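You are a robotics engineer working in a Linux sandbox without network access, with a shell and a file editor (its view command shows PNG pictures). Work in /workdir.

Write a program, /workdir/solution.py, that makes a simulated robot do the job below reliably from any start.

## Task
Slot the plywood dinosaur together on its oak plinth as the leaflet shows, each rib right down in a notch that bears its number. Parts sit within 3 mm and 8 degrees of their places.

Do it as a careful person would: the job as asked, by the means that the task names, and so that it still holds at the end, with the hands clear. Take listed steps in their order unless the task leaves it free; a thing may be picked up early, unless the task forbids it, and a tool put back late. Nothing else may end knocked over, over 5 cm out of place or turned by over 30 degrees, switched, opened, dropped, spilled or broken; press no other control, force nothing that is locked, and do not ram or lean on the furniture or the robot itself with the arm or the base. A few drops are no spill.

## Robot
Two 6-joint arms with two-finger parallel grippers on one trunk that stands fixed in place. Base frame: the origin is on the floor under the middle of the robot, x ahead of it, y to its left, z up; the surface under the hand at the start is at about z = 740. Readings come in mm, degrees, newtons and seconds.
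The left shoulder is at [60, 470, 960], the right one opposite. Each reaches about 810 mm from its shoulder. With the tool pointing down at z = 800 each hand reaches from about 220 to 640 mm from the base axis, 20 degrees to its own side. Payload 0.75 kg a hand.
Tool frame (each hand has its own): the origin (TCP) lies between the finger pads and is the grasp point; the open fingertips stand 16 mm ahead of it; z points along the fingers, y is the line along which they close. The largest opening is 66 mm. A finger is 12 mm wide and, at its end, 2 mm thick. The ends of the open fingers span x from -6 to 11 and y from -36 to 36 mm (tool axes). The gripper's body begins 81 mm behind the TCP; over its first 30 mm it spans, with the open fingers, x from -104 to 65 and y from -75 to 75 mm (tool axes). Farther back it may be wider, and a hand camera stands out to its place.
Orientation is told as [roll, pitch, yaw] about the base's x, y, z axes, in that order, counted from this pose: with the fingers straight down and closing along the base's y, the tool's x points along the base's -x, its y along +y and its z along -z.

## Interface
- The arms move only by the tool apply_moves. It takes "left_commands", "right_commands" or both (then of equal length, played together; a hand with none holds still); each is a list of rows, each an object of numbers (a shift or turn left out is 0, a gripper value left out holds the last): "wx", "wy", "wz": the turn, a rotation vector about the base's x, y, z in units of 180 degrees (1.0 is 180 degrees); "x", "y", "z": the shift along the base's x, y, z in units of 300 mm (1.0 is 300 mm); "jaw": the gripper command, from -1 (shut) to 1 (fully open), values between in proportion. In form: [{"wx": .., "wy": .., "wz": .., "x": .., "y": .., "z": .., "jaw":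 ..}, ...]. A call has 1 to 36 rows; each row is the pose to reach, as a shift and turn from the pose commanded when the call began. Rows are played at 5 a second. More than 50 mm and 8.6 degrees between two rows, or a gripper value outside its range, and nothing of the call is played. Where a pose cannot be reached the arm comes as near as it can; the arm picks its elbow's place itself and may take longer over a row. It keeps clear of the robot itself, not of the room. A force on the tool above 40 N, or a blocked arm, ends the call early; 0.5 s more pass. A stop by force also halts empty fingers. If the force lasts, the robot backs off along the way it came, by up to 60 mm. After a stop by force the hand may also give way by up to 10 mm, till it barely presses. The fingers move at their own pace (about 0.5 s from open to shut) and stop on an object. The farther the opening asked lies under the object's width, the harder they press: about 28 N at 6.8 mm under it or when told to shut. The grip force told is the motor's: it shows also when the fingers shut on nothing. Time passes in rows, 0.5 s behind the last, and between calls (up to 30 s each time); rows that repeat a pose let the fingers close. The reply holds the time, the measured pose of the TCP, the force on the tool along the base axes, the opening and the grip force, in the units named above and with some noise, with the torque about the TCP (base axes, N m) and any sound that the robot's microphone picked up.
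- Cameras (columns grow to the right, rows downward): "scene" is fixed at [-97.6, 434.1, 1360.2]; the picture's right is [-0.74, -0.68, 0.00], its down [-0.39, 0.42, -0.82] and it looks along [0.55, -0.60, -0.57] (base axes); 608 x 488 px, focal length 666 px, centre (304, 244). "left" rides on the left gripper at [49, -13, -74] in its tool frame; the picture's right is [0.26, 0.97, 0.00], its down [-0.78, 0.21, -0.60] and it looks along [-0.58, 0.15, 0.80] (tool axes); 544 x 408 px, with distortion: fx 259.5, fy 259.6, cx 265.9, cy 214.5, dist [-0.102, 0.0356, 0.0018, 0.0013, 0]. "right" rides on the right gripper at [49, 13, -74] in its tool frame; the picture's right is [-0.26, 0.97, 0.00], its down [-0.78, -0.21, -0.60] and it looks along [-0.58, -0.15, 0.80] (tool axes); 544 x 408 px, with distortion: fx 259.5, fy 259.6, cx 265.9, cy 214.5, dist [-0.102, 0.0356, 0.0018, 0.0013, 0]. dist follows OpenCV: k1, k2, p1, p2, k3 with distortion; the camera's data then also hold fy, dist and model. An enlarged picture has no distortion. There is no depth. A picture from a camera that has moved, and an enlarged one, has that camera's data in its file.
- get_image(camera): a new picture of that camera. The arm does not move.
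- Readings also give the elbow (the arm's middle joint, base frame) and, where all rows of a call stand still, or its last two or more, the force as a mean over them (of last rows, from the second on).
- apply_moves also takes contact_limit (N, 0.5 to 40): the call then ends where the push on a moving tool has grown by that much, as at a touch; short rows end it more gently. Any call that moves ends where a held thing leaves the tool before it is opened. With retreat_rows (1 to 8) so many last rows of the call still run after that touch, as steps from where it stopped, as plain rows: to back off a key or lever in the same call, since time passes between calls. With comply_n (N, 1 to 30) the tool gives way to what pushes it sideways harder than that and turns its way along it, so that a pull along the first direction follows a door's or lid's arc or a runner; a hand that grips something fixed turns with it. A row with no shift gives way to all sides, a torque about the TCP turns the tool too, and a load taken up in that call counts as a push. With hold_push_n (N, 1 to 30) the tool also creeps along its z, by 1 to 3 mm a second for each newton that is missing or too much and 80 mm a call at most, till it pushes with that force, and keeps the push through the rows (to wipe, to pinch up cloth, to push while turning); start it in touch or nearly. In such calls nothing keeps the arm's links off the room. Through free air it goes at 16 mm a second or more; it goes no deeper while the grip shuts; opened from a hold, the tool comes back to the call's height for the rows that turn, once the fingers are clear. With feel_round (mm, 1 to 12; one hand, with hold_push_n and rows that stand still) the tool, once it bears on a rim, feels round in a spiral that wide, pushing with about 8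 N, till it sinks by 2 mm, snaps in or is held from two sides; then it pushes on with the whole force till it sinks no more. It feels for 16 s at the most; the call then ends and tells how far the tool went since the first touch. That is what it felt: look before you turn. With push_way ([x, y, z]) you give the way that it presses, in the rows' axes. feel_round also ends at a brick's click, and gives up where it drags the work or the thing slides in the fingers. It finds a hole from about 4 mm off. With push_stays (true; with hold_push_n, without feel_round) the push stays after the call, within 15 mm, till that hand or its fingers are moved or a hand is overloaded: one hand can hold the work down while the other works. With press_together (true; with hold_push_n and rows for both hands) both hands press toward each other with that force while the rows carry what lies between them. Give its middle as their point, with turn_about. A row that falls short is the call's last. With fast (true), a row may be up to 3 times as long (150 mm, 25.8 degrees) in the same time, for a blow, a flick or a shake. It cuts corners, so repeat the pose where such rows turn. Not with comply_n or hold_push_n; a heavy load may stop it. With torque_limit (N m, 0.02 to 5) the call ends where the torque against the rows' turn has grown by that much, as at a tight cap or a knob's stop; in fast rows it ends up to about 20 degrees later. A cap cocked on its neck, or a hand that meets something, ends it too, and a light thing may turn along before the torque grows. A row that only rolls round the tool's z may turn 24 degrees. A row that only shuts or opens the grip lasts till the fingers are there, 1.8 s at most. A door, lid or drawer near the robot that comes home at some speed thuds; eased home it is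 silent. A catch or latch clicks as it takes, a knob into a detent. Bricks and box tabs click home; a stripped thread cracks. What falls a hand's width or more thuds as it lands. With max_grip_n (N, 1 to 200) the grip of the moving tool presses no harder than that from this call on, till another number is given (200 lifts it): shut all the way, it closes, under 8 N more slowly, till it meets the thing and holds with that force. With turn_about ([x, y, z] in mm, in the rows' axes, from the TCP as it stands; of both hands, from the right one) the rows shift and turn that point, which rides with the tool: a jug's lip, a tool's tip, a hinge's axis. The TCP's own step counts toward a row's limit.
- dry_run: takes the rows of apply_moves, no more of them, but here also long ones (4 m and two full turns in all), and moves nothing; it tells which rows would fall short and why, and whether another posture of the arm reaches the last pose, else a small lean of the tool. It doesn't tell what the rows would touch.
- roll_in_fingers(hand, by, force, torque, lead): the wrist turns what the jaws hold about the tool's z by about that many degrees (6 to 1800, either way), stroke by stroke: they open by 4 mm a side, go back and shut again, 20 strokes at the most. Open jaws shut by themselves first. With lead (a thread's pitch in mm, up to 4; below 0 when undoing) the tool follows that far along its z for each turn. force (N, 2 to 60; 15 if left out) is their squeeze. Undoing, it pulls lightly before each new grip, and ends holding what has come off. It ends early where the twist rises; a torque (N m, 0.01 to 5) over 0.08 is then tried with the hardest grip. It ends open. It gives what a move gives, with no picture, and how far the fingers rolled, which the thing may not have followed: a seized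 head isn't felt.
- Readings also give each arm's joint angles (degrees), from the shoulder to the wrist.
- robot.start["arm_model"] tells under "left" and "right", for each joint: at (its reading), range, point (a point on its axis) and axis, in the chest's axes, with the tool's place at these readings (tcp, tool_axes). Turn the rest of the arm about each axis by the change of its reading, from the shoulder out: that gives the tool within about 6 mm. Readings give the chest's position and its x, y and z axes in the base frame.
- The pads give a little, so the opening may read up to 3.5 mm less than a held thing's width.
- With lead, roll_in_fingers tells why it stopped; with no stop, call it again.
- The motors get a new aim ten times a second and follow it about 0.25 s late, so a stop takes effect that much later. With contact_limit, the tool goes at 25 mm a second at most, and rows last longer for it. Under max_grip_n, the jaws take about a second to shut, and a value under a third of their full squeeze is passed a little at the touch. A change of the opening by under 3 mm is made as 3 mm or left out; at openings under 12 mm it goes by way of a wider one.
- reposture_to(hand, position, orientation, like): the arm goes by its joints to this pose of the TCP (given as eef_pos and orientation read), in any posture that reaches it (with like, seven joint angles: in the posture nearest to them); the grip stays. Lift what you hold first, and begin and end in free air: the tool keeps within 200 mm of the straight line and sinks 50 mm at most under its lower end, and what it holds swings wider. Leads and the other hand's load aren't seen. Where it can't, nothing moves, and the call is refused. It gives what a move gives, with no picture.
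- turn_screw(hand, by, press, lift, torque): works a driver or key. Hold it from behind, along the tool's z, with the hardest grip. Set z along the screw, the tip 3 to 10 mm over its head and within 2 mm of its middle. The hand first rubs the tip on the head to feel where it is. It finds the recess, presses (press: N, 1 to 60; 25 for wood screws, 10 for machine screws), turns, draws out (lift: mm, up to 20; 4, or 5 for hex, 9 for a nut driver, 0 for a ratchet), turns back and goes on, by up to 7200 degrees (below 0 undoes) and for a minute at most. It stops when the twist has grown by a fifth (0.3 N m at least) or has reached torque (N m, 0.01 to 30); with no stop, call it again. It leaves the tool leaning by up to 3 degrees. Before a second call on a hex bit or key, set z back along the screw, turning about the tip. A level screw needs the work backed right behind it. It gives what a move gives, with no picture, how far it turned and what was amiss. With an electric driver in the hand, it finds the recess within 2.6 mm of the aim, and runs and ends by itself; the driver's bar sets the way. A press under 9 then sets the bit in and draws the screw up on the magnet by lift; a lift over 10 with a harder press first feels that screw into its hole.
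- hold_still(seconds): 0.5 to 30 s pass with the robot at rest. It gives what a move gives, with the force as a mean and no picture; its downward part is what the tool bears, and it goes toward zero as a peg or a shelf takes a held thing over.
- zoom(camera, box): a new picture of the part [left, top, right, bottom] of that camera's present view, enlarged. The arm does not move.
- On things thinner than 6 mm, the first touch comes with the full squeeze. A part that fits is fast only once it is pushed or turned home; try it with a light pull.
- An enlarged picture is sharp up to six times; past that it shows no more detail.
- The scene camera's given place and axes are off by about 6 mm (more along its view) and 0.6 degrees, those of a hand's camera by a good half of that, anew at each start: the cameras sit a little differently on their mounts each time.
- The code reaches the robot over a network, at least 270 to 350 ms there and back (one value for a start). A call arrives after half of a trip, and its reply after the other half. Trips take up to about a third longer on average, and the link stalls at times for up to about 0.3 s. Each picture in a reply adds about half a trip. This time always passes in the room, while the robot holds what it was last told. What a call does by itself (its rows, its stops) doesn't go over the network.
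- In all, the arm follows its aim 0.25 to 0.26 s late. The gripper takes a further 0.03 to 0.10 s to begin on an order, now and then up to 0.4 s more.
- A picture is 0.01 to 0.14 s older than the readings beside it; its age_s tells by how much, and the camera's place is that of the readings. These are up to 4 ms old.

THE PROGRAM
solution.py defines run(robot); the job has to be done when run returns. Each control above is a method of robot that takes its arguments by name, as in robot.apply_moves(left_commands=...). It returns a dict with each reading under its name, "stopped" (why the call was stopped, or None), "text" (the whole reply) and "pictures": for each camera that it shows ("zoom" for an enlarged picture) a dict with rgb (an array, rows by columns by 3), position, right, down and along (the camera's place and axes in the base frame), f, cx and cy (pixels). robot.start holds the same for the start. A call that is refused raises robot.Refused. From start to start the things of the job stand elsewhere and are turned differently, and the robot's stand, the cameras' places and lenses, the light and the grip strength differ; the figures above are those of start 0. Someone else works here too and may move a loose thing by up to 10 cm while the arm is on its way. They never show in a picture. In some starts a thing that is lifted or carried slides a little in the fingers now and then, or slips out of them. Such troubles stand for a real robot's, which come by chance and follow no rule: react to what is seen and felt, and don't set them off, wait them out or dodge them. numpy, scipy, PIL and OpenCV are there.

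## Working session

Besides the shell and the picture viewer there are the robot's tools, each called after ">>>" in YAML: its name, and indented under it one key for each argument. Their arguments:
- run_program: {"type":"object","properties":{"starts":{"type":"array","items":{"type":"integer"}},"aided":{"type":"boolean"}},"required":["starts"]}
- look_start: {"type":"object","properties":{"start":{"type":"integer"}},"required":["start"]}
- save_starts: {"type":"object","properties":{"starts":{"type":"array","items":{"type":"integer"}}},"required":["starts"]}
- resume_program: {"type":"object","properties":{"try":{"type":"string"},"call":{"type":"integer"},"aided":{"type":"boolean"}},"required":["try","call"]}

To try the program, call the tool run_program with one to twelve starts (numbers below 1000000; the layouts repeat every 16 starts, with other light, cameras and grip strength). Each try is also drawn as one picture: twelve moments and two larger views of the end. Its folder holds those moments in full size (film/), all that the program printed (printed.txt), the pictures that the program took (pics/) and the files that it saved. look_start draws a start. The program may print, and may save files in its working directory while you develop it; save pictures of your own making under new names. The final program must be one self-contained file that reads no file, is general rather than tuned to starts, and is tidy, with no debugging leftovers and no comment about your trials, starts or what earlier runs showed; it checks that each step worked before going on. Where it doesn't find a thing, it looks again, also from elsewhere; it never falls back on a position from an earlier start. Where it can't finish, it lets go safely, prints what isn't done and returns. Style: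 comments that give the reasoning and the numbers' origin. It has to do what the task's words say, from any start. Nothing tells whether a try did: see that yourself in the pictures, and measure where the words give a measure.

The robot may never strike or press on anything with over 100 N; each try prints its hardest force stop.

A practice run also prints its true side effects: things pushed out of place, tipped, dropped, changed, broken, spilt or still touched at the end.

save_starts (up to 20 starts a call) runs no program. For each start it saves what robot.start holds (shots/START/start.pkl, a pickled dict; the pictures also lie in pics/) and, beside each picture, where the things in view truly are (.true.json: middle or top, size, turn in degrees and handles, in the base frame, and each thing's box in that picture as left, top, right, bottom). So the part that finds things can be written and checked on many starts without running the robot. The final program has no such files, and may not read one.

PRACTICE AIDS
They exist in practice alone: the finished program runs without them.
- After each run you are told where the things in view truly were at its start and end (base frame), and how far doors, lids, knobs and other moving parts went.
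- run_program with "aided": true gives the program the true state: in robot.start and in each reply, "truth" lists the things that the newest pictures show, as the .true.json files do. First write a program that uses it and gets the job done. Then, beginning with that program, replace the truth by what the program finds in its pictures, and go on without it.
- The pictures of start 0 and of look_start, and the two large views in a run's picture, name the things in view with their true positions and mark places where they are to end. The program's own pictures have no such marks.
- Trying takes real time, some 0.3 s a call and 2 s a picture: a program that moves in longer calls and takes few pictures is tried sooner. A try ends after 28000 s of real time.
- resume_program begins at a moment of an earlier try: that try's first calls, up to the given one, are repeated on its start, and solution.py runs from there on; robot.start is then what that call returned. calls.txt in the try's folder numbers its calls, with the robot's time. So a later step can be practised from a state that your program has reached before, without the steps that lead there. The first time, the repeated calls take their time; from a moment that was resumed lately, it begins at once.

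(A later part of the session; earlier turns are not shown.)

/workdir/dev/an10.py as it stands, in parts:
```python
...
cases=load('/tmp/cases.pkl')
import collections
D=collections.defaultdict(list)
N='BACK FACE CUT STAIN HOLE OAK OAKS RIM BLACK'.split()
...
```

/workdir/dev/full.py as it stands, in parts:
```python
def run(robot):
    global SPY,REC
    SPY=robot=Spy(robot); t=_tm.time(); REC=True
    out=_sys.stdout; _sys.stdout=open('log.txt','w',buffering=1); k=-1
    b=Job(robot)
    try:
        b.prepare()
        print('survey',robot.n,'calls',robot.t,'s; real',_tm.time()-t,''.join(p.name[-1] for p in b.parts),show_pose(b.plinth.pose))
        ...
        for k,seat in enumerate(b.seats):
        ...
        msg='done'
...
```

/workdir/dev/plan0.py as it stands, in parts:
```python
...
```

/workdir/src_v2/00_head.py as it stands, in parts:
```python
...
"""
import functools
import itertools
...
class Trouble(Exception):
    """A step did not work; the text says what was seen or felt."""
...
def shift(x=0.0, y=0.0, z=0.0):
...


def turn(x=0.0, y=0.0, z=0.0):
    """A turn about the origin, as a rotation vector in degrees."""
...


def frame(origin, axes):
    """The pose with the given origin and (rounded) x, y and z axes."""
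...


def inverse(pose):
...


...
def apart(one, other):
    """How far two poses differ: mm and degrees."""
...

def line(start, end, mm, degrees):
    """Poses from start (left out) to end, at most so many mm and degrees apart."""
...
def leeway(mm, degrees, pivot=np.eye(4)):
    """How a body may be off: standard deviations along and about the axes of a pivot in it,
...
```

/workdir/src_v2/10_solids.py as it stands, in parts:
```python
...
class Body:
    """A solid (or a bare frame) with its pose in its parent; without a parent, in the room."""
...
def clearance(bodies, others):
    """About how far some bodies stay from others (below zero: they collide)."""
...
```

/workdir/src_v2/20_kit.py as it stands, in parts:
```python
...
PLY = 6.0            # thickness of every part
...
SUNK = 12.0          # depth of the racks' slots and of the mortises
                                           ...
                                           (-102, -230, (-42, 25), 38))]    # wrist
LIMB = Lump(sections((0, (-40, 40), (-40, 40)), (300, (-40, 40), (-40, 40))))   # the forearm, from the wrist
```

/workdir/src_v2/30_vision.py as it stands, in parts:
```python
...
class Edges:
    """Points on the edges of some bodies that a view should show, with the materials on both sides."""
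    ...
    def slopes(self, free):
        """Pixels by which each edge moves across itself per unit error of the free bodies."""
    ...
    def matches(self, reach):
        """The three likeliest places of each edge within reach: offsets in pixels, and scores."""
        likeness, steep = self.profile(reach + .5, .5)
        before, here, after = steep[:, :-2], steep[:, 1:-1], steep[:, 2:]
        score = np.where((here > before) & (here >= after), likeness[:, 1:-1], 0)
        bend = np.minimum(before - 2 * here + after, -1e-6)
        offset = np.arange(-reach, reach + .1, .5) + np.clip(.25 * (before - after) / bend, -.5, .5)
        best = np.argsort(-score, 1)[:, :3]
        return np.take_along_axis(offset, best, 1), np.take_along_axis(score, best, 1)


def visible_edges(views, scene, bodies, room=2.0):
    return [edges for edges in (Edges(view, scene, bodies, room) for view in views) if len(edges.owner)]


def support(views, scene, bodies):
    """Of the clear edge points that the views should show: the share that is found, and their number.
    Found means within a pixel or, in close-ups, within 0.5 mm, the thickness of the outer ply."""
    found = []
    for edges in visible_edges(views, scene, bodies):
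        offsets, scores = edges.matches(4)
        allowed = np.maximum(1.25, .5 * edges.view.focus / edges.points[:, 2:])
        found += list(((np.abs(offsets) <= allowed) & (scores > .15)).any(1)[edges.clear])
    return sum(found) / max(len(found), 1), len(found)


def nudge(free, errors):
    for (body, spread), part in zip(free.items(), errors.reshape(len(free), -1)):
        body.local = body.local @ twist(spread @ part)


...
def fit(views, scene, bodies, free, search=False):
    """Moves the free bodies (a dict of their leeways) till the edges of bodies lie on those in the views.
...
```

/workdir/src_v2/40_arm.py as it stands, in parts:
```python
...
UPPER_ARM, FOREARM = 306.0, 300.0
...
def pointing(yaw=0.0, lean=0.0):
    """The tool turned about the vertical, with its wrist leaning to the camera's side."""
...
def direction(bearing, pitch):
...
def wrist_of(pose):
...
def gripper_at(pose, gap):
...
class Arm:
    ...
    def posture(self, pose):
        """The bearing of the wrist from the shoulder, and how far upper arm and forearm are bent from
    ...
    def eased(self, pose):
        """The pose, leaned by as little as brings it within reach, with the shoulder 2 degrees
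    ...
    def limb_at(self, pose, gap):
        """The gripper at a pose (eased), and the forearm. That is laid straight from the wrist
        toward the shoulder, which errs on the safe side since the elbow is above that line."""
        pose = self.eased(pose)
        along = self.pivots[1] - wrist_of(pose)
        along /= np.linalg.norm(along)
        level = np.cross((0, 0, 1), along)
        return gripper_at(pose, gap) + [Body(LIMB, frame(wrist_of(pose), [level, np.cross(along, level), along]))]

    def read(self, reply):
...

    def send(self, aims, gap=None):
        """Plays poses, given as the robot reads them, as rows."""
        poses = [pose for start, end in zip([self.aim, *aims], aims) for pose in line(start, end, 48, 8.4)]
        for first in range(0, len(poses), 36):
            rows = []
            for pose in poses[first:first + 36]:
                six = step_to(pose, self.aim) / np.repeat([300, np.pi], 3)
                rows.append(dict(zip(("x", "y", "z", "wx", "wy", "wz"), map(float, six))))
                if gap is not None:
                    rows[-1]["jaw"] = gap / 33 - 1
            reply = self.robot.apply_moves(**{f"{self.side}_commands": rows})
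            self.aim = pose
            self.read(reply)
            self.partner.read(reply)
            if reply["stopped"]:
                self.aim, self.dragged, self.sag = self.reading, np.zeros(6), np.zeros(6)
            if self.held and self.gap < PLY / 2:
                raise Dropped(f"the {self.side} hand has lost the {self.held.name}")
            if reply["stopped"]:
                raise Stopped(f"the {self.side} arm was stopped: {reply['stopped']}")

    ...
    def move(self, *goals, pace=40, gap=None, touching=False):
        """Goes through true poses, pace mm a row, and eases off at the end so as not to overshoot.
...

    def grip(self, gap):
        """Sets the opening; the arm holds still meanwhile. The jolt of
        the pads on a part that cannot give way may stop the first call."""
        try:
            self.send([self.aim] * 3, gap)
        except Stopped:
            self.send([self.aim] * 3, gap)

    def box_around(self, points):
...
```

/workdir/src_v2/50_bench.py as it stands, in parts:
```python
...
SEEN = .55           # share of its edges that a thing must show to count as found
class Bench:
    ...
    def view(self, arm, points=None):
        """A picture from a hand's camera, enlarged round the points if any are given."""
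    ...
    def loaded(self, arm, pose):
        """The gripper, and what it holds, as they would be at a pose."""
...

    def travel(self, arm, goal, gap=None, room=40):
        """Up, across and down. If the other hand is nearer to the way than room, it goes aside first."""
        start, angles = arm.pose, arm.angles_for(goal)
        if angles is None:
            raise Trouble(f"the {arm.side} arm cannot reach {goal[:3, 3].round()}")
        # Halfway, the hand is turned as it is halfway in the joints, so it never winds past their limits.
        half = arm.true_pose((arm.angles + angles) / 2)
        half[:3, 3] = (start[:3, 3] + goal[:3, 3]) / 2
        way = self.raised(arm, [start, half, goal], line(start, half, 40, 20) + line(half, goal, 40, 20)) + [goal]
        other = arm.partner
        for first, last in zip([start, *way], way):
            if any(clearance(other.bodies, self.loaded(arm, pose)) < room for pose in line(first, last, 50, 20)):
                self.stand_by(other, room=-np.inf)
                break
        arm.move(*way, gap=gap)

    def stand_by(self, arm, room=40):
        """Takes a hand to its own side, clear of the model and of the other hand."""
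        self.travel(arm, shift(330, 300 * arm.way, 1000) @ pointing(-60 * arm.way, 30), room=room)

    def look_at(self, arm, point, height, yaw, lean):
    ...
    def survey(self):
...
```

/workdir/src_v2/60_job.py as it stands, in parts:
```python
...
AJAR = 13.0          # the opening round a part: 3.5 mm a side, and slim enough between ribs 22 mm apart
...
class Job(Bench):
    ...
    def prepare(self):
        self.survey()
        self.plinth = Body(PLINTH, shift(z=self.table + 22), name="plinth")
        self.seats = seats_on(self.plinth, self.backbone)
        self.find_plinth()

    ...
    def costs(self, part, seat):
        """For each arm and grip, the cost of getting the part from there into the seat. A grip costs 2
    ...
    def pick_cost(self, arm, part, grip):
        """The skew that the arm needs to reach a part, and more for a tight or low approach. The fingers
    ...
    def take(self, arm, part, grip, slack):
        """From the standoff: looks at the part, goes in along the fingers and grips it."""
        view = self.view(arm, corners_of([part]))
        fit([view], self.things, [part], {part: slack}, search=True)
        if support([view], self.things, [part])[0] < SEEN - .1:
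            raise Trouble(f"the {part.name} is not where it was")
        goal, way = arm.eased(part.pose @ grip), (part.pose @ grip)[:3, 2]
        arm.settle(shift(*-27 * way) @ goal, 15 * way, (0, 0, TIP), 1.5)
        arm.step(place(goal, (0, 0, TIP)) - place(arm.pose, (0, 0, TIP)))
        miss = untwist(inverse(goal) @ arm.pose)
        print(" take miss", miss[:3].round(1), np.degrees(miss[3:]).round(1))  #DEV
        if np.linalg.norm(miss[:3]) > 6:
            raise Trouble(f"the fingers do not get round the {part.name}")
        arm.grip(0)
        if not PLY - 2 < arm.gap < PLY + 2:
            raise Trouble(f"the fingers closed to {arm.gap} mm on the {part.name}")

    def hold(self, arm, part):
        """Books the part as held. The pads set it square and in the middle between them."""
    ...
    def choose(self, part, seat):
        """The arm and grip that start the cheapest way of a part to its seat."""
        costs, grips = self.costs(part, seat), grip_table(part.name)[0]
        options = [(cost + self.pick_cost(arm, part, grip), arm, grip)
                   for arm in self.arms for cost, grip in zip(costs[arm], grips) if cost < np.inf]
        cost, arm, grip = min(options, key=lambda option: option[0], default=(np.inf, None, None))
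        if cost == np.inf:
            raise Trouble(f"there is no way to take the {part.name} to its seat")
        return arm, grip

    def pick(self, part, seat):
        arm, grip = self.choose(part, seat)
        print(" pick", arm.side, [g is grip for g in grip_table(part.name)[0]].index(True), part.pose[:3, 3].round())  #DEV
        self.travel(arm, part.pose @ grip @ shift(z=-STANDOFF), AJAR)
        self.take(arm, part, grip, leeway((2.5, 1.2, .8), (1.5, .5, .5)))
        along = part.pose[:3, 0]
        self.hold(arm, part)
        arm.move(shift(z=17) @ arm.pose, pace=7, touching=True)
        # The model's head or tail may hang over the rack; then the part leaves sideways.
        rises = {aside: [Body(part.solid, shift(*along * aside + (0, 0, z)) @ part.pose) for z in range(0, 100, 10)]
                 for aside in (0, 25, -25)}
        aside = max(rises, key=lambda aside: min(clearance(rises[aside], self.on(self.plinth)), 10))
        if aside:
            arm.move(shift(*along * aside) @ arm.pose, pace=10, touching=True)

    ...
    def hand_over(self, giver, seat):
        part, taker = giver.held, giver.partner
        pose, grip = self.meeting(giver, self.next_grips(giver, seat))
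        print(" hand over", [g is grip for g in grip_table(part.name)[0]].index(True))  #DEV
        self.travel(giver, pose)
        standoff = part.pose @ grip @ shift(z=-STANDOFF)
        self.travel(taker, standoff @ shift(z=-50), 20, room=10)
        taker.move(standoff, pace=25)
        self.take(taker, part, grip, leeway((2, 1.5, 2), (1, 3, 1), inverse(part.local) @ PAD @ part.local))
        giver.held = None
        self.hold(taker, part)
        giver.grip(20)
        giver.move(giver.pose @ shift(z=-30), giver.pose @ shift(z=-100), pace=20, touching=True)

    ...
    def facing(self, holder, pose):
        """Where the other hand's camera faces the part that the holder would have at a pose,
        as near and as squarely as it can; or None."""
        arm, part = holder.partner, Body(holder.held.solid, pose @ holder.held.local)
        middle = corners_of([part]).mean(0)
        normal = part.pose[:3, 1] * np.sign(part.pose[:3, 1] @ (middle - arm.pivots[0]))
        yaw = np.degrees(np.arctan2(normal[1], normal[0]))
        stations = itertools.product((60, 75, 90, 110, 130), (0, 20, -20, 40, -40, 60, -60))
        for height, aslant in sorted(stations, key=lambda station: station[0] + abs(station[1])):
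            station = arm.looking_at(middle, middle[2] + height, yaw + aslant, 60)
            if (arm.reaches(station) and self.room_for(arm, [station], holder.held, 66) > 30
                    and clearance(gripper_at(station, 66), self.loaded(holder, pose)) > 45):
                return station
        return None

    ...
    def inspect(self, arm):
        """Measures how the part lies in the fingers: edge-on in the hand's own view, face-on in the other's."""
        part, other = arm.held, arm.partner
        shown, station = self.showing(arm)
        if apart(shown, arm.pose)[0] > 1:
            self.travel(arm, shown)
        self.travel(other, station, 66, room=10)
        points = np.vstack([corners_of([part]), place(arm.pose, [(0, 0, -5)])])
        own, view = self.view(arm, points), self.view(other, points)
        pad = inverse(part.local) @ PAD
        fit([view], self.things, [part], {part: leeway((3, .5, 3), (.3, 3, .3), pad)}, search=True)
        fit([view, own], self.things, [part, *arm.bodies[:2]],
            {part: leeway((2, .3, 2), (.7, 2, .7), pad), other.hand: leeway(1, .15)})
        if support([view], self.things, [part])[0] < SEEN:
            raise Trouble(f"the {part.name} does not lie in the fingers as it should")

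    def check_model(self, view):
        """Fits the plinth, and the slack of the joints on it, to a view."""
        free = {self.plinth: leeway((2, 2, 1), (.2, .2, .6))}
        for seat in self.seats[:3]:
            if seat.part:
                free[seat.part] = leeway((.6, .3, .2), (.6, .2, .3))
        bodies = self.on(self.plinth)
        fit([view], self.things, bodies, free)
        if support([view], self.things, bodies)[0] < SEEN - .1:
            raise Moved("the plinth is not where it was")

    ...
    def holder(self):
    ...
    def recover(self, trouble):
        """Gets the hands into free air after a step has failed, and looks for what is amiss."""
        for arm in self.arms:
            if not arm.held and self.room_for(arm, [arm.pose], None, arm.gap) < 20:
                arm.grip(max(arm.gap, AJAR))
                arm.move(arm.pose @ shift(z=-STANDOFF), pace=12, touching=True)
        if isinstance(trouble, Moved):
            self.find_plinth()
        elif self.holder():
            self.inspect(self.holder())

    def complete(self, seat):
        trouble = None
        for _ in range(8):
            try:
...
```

```bash
cd /workdir; python3 - <<'E'
import re
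def sub(f,a,b,n=1):
    s=open(f).read(); assert s.count(a)>=1,(f,a); assert n==0 or s.count(a)==n,(f,a,s.count(a)); open(f,'w').write(s.replace(a,b))
V='src/30_vision.py';A='src/40_arm.py';B='src/50_bench.py';J='src/60_job.py';K='src/20_kit.py'
sub(V,'''def support(views, scene, bodies):
    """Of the clear edge points that the views should show: the share that is found, and their number.
    Found means within a pixel or, in close-ups, within 0.5 mm, the thickness of the outer ply."""
    found = []
    for edges in visible_edges(views, scene, bodies):
        offsets, scores = edges.matches(4)
        allowed = np.maximum(1.25, .5 * edges.view.focus / edges.points[:, 2:])
        found += list(((np.abs(offsets) <= allowed) & (scores > .15)).any(1)[edges.clear])
    return sum(found) / max(len(found), 1), len(found)
''','''def support(views, scene, bodies):
    """Of the clear edge points that the views should show: the share that is found, and their number."""
    found = [hit for edges in visible_edges(views, scene, bodies) for hit in edges.found()[edges.clear]]
    return sum(found) / max(len(found), 1), len(found)


def weakest_support(view, scene, bodies, root):
    """The support of the edges that would show a shift of the root along its x, or its y, whichever is
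    less. A long thing that is pushed along itself keeps most of its edges, but not those."""
    edges = Edges(view, scene, bodies)
    if not edges.clear.any():
        return 0
    weights = (edges.slopes({root: leeway(1, 0)})[:, :2] * edges.points[:, 2:] / view.focus)[edges.clear] ** 2
    return ((edges.found()[edges.clear] @ weights + 3) / (weights.sum(0) + 3)).min()
''')
sub(V,'''        return np.take_along_axis(offset, best, 1), np.take_along_axis(score, best, 1)
''','''        return np.take_along_axis(offset, best, 1), np.take_along_axis(score, best, 1)

    def found(self):
        """Which edges show in place: within a pixel or, in close-ups, 0.5 mm, the thickness of the outer ply."""
        offsets, scores = self.matches(4)
        allowed = np.maximum(1.25, .5 * self.view.focus / self.points[:, 2:])
        return ((np.abs(offsets) <= allowed) & (scores > .15)).any(1)
''')
sub(K,"   # the forearm, from the wrist","   # forearm or upper arm, along z")
sub(A,'''        """The gripper at a pose (eased), and the forearm. That is laid straight from the wrist
        toward the shoulder, which errs on the safe side since the elbow is above that line."""
        pose = self.eased(pose)
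        along = self.pivots[1] - wrist_of(pose)
        along /= np.linalg.norm(along)
        level = np.cross((0, 0, 1), along)
        return gripper_at(pose, gap) + [Body(LIMB, frame(wrist_of(pose), [level, np.cross(along, level), along]))]
''','''        """The gripper at a pose (eased), then the forearm and the upper arm."""
        pose = self.eased(pose)
        bearing, upper, fore = self.posture(pose)
        elbow = shift(*self.pivots[1] + UPPER_ARM * direction(bearing, upper)) @ turn(z=np.degrees(bearing))
        return gripper_at(pose, gap) + [Body(LIMB, elbow @ turn(y=pitch)) for pitch in np.degrees([fore, upper + np.pi])]
''')
sub(A,'''    def send(self, aims, gap=None):
        """Plays poses, given as the robot reads them, as rows."""''','''    def send(self, aims, gap=None, **options):
        """Plays poses, given as the robot reads them, as rows."""''')
sub(A,'''commands": rows})''','''commands": rows}, **options)''')
sub(A,'''    def grip(self, gap):
        """Sets the opening; the arm holds still meanwhile. The jolt of
        the pads on a part that cannot give way may stop the first call."""
        try:
            self.send([self.aim] * 3, gap)
        except Stopped:
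            self.send([self.aim] * 3, gap)
''','''    def grip(self, gap, force=200):
        """Sets the opening and the most that the fingers may press; the arm holds still meanwhile.
        The jolt of the pads on a part that cannot give way may stop the first call."""
        try:
            self.send([self.aim] * 3, gap, max_grip_n=force)
        except Stopped:
            self.send([self.aim] * 3, gap, max_grip_n=force)
''')
sub(B,'''    def travel(self, arm, goal, gap=None, room=40):
        """Up, across and down. If the other hand is nearer to the way than room, it goes aside first."""''','''    def crowded(self, arm, pose, others, room):
        """Whether, at a pose, the hand comes nearer than room to the other hand,
        or a link within 40 mm of the other arm. Others are the bodies of that arm."""
        hand, links = self.loaded(arm, pose), arm.limb_at(pose, arm.gap)[-2:]
        return (clearance(others[:-2], hand) < room
                or min(clearance(others[-2:], hand), clearance(others, links)) < 40)

    def travel(self, arm, goal, gap=None, room=40):
        """Up, across and down. If the other arm is idle and crowds the way, it goes aside first."""''')
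sub(B,'''        other = arm.partner
        for first, last in zip([start, *way], way):
            if any(clearance(other.bodies, self.loaded(arm, pose)) < room for pose in line(first, last, 50, 20)):
                self.stand_by(other, room=-np.inf)
                break
        arm.move(*way, gap=gap)

    def stand_by(self, arm, room=40):
        """Takes a hand to its own side, clear of the model and of the other hand."""
        self.travel(arm, shift(330, 300 * arm.way, 1000) @ pointing(-60 * arm.way, 30), room=room)
''','''        other = arm.partner
        passed = [pose for first, last in zip([start, *way], way) for pose in line(first, last, 50, 20)]
        bodies = other.limb_at(other.pose, other.gap)
        if room and not other.held and any(self.crowded(arm, pose, bodies, room) for pose in passed):
            self.stand_by(other, room=None)
        arm.move(*way, gap=gap)

    def stand_by(self, arm, room=40):
        """Takes a hand to its own side, clear of the model and of the other hand."""
        self.travel(arm, shift(330, 300 * arm.way, 1000) @ pointing(-60 * arm.way, 30), room=room)
''')
sub(J,'''        arm.grip(0)
        if not PLY''','''        arm.grip(0, force=4)   # gently, since the part cannot give way yet
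        if not PLY''')
sub(J,'''        options = [(cost + self.pick_cost(arm, part, grip), arm, grip)
                   for arm in self.arms for cost, grip in zip(costs[arm], grips) if cost < np.inf]
        cost, arm, grip = min(options, key=lambda option: option[0], default=(np.inf, None, None))
        if cost == np.inf:
            raise Trouble(f"there is no way to take the {part.name} to its seat")
        return arm, grip
''','''        options = [(cost + self.pick_cost(arm, part, grips[rank]) + 3 * self.tried[part, arm, rank], arm, rank)
                   for arm in self.arms for rank, cost in enumerate(costs[arm]) if cost < np.inf]
        cost, arm, rank = min(options, key=lambda option: option[0], default=(np.inf, None, None))
        if cost == np.inf:
            raise Trouble(f"there is no way to take the {part.name} to its seat")
        self.tried[part, arm, rank] += 1
        return arm, grips[rank]
''')
sub(J,'''        """The arm and grip that start the cheapest way of a part to its seat."""''','''        """The arm and grip that start the cheapest way of a part to its seat. Each failed try adds 3."""''')
sub(J,'''        self.survey()
        self.plinth''','''        self.survey()
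        self.tried = collections.Counter()
        self.plinth''')
sub('src/00_head.py','import functools','import collections\nimport functools')
sub(J,'''        along = part.pose[:3, 0]
        self.hold(arm, part)
        arm.move(shift(z=17) @ arm.pose, pace=7, touching=True)
''','''        # A hard grip that is askew would wedge the part in its slot; it has to wait till the part is out.
        if apart(arm.pose, part.pose @ grip)[1] < 3:
            arm.grip(0)
        along, start = part.pose[:3, 0], arm.pose
        for height in (17, 23, 29):
            arm.move(shift(z=height) @ start, pace=7, touching=True)
            if arm.pose[2, 3] - start[2, 3] > SUNK + 1:
                break
        else:
            arm.grip(AJAR)
            raise Trouble(f"the {part.name} sticks where it stands")
        part.local = inverse(part.parent.pose) @ arm.pose @ inverse(start) @ part.pose
        self.hold(arm, part)
        arm.grip(0)
''')
sub(J,'''        giver.held = None
        self.hold(taker, part)
''','''        taker.grip(0)
        giver.held = None
        self.hold(taker, part)
''')
sub(J,'''                    and clearance(gripper_at(station, 66), self.loaded(holder, pose)) > 45):''','''                    and not self.crowded(holder, pose, arm.limb_at(station, 66), 45)):''')
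sub(J,'''        fit([view], self.things, [part], {part: leeway((3, .5, 3), (.3, 3, .3), pad)}, search=True)
        fit([view, own], self.things, [part, *arm.bodies[:2]],
            {part: leeway((2, .3, 2), (.7, 2, .7), pad), other.hand: leeway(1, .15)})
        if support([view], self.things, [part])[0] < SEEN:
            raise Trouble(f"the {part.name} does not lie in the fingers as it should")
''','''        # The part can slide and turn between the pads. If it is not near where it was, the search widens.
        before, seen_from = part.local, other.hand.local
        for mm, degrees in ((3, 3), (8, 8), (12, 20)):
            fit([view], self.things, [part], {part: leeway((mm, .5, mm), (.3, degrees, .3), pad)}, search=True)
            fit([view, own], self.things, [part, *arm.bodies[:2]],
                {part: leeway((2, .3, 2), (.7, 2, .7), pad), other.hand: leeway(1, .15)})
            if support([view], self.things, [part])[0] > SEEN + .1:
                return
            part.local, other.hand.local = before, seen_from
        raise Trouble(f"the {part.name} does not lie in the fingers as it should")
''')
sub(J,'''        if support([view], self.things, bodies)[0] < SEEN - .1:
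            raise Moved''','''        print("  weakest %.2f" % weakest_support(view, self.things, bodies, self.plinth))  #DEV
        if weakest_support(view, self.things, bodies, self.plinth) < SEEN - .1:
            raise Moved''')
E
grep -n "hold(arm, part)" -B14 -A10 src/60_job.py | head -60
```

```text
192-        self.travel(arm, part.pose @ grip @ shift(z=-STANDOFF), AJAR)
193-        self.take(arm, part, grip, leeway((2.5, 1.2, .8), (1.5, .5, .5)))
194-        # A hard grip that is askew would wedge the part in its slot; it has to wait till the part is out.
195-        if apart(arm.pose, part.pose @ grip)[1] < 3:
196-            arm.grip(0)
197-        along, start = part.pose[:3, 0], arm.pose
198-        for height in (17, 23, 29):
199-            arm.move(shift(z=height) @ start, pace=7, touching=True)
200-            if arm.pose[2, 3] - start[2, 3] > SUNK + 1:
201-                break
202-        else:
203-            arm.grip(AJAR)
204-            raise Trouble(f"the {part.name} sticks where it stands")
205-        part.local = inverse(part.parent.pose) @ arm.pose @ inverse(start) @ part.pose
206:        self.hold(arm, part)
207-        arm.grip(0)
208-        # The model's head or tail may hang over the rack; then the part leaves sideways.
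209-        rises = {aside: [Body(part.solid, shift(*along * aside + (0, 0, z)) @ part.pose) for z in range(0, 100, 10)]
210-                 for aside in (0, 25, -25)}
211-        aside = max(rises, key=lambda aside: min(clearance(rises[aside], self.on(self.plinth)), 10))
212-        if aside:
213-            arm.move(shift(*along * aside) @ arm.pose, pace=10, touching=True)
214-
215-    def meeting(self, giver, grips):
216-        """The giver's pose and the taker's grip for a handover beside the left rack, with 5 mm between
```

```bash
cd /workdir; python3 - <<'E'
def sub(f,a,b,n=1):
    s=open(f).read(); assert s.count(a)==n,(f,a,s.count(a)); open(f,'w').write(s.replace(a,b))
J='src/60_job.py'
sub(J,'''        along, start = part.pose[:3, 0], arm.pose
        for height''','''        along, start, stood = part.pose[:3, 0], arm.pose, (part.parent, part.local)
        self.hold(arm, part)
        for height''')
sub(J,'''            arm.grip(AJAR)
            raise Trouble(f"the {part.name} sticks where it stands")
        part.local = inverse(part.parent.pose) @ arm.pose @ inverse(start) @ part.pose
        self.hold(arm, part)
''','''            arm.held, (part.parent, part.local) = None, stood
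            arm.grip(AJAR)
            raise Trouble(f"the {part.name} sticks where it stands")
''')
sub(J,'''        elif self.holder():
            self.inspect(self.holder())
''','''        elif self.holder():
            self.inspect(self.holder())
        else:
            for arm in self.arms:
                self.stand_by(arm)
''')
E
./build.sh dev/spy.py dev/full.py; sed -n 1,40p dev/plan4.py
```

```text
exec(open('/workdir/dev/plan0.py').read())
WARN=[]
def put(arm,pose):
    a=arm.angles_for(pose)
    if a is None: raise Trouble('unreach %s %s'%(arm.side,show_pose(pose)))
    arm.angles=a; arm.rebuild()
def sim(b):
    # kinematic stand-in for the robot
    for arm in b.arms:
        def move(*goals,pace=40,gap=None,touching=False,arm=arm):
            path=arm.plan(goals,pace); j=np.degrees(np.abs(np.diff([arm.angles]+path,axis=0)).max()); w=np.degrees(min(a[4] for a in path)); WARN.extend(['!%s%.0f/%.0f'%(arm.side[0],j,w)] if j>25 or w<10 else []); arm.angles=path[-1]; arm.gap=arm.gap if gap is None else gap; arm.rebuild()
        arm.move=move
    out=[]
    for k,seat in enumerate(b.seats):
        try:
            part=b.part_for(seat); arm,grip=b.choose(part,seat); G=grip_table(part.name)[0]
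            idx=lambda g:[i for i,x in enumerate(G) if x is g][0]
            s=('' if part.parent is not b.racks[b.left] else '*')+arm.side[0]+str(idx(grip))+('~%.0f'%apart(arm.eased(part.pose@grip),part.pose@grip)[1]).replace('~0','')
            b.travel(arm,part.pose@grip@shift(z=-STANDOFF),AJAR); arm.move(part.pose@grip,gap=6); b.hold(arm,part); arm.move(shift(z=17)@arm.pose)
            for _ in range(4):
                if b.can_seat(arm,seat): break
                pose,grip=b.meeting(arm,b.next_grips(arm,seat)); b.travel(arm,pose); t=arm.partner
                b.travel(t,part.pose@grip@shift(z=-95),20,room=10); t.move(part.pose@grip,gap=6); arm.held=None; b.hold(t,part); arm.move(arm.pose@shift(z=-100),gap=20)
                arm=t; s+='>'+arm.side[0]+str(idx(grip))
            flip=b.way_round(arm,part,inverse(part.local),seat); b.travel(arm,b.overview(arm,seat,flip))
            shown,st=b.showing(arm); d=apart(shown,arm.pose)
            if d[0]>1: b.travel(arm,shown); s+='(%.0f)'%d[0] if d[0]>30 else ''
            b.travel(arm.partner,st,66,room=10)
            b.travel(arm,shift(z=seat.clear+25)@seat.pose@flip@inverse(part.local)); arm.move(seat.pose@flip@inverse(part.local))
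            arm.held,seat.part=None,part; part.parent,part.local=seat.parent,seat.local@flip
            arm.move(arm.pose@shift(z=-45),gap=13)
        except Trouble as e:
            s='FAIL%d(%s)'%(k,e)
            for a in b.arms: a.held=None; put(a,shift(330, 300 * a.way, 1000) @ pointing(-60 * a.way, 30))
            seat.part=part; part.parent,part.local=seat.parent,seat.local
        out.append(s+''.join(WARN)); WARN.clear()
    return ' '.join(out)
if __name__=='__main__':
  for s in map(int,sys.argv[1:]):
    t=time.time(); b=world(s); print(s,sim(b),'%.0fs'%(time.time()-t),flush=True)
```

```bash
cd /workdir; sed -i 's/^    out=\[\]$/    out=[]; b.tried=collections.Counter(); sb=b.stand_by\n    def stand_by(a,room=40): WARN.append("^"+a.side[0]); sb(a,room)\n    b.stand_by=stand_by/' dev/plan4.py; (python3 dev/plan4.py 8 2 > /tmp/a.txt &  python3 dev/plan4.py 9 0 > /tmp/b.txt; wait); cat /tmp/a.txt /tmp/b.txt
```

```text
8 *l11~8>r1!l25/21^l r0 r0^l *r0^l^l *r2^l *l13>r0^l *l13>r0^l *r2^l *l11~1>r0^l r0^l r3>l12>r1 r0 r0 r0 r0 r1 *l11>r0^l r0 *r0^l 41s
2 *l11>r1^l r0 r0^l *r0^l^l *r2^l *r0^l *r2^l *r0^l *l11>r0^l r0^l r2 r0 r0 r0 r0 r0 *r2^l r0 *r0^l 34s
9 *l11~8>r1^l r0 r0 *r0^l^l *r2^l *l13>r0^r^l *l13>r0^l *r2^l r1 r0 r6 r0!r26/20 r0 r0 r0 *l11~1>r0 *l11>r0 r0 *r0^l 41s
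0 *l11>r1^r^l r0^l r0^l *l0^r^r *r2^l^l^l *l3^r^r *l13>r0^l *r2~2^l *l11>r0^r^l *l11>r0^r^l^l r2^l r0^l r3^l r0^l r0^l r0^l r0^l r0 *r0^l 39s
```

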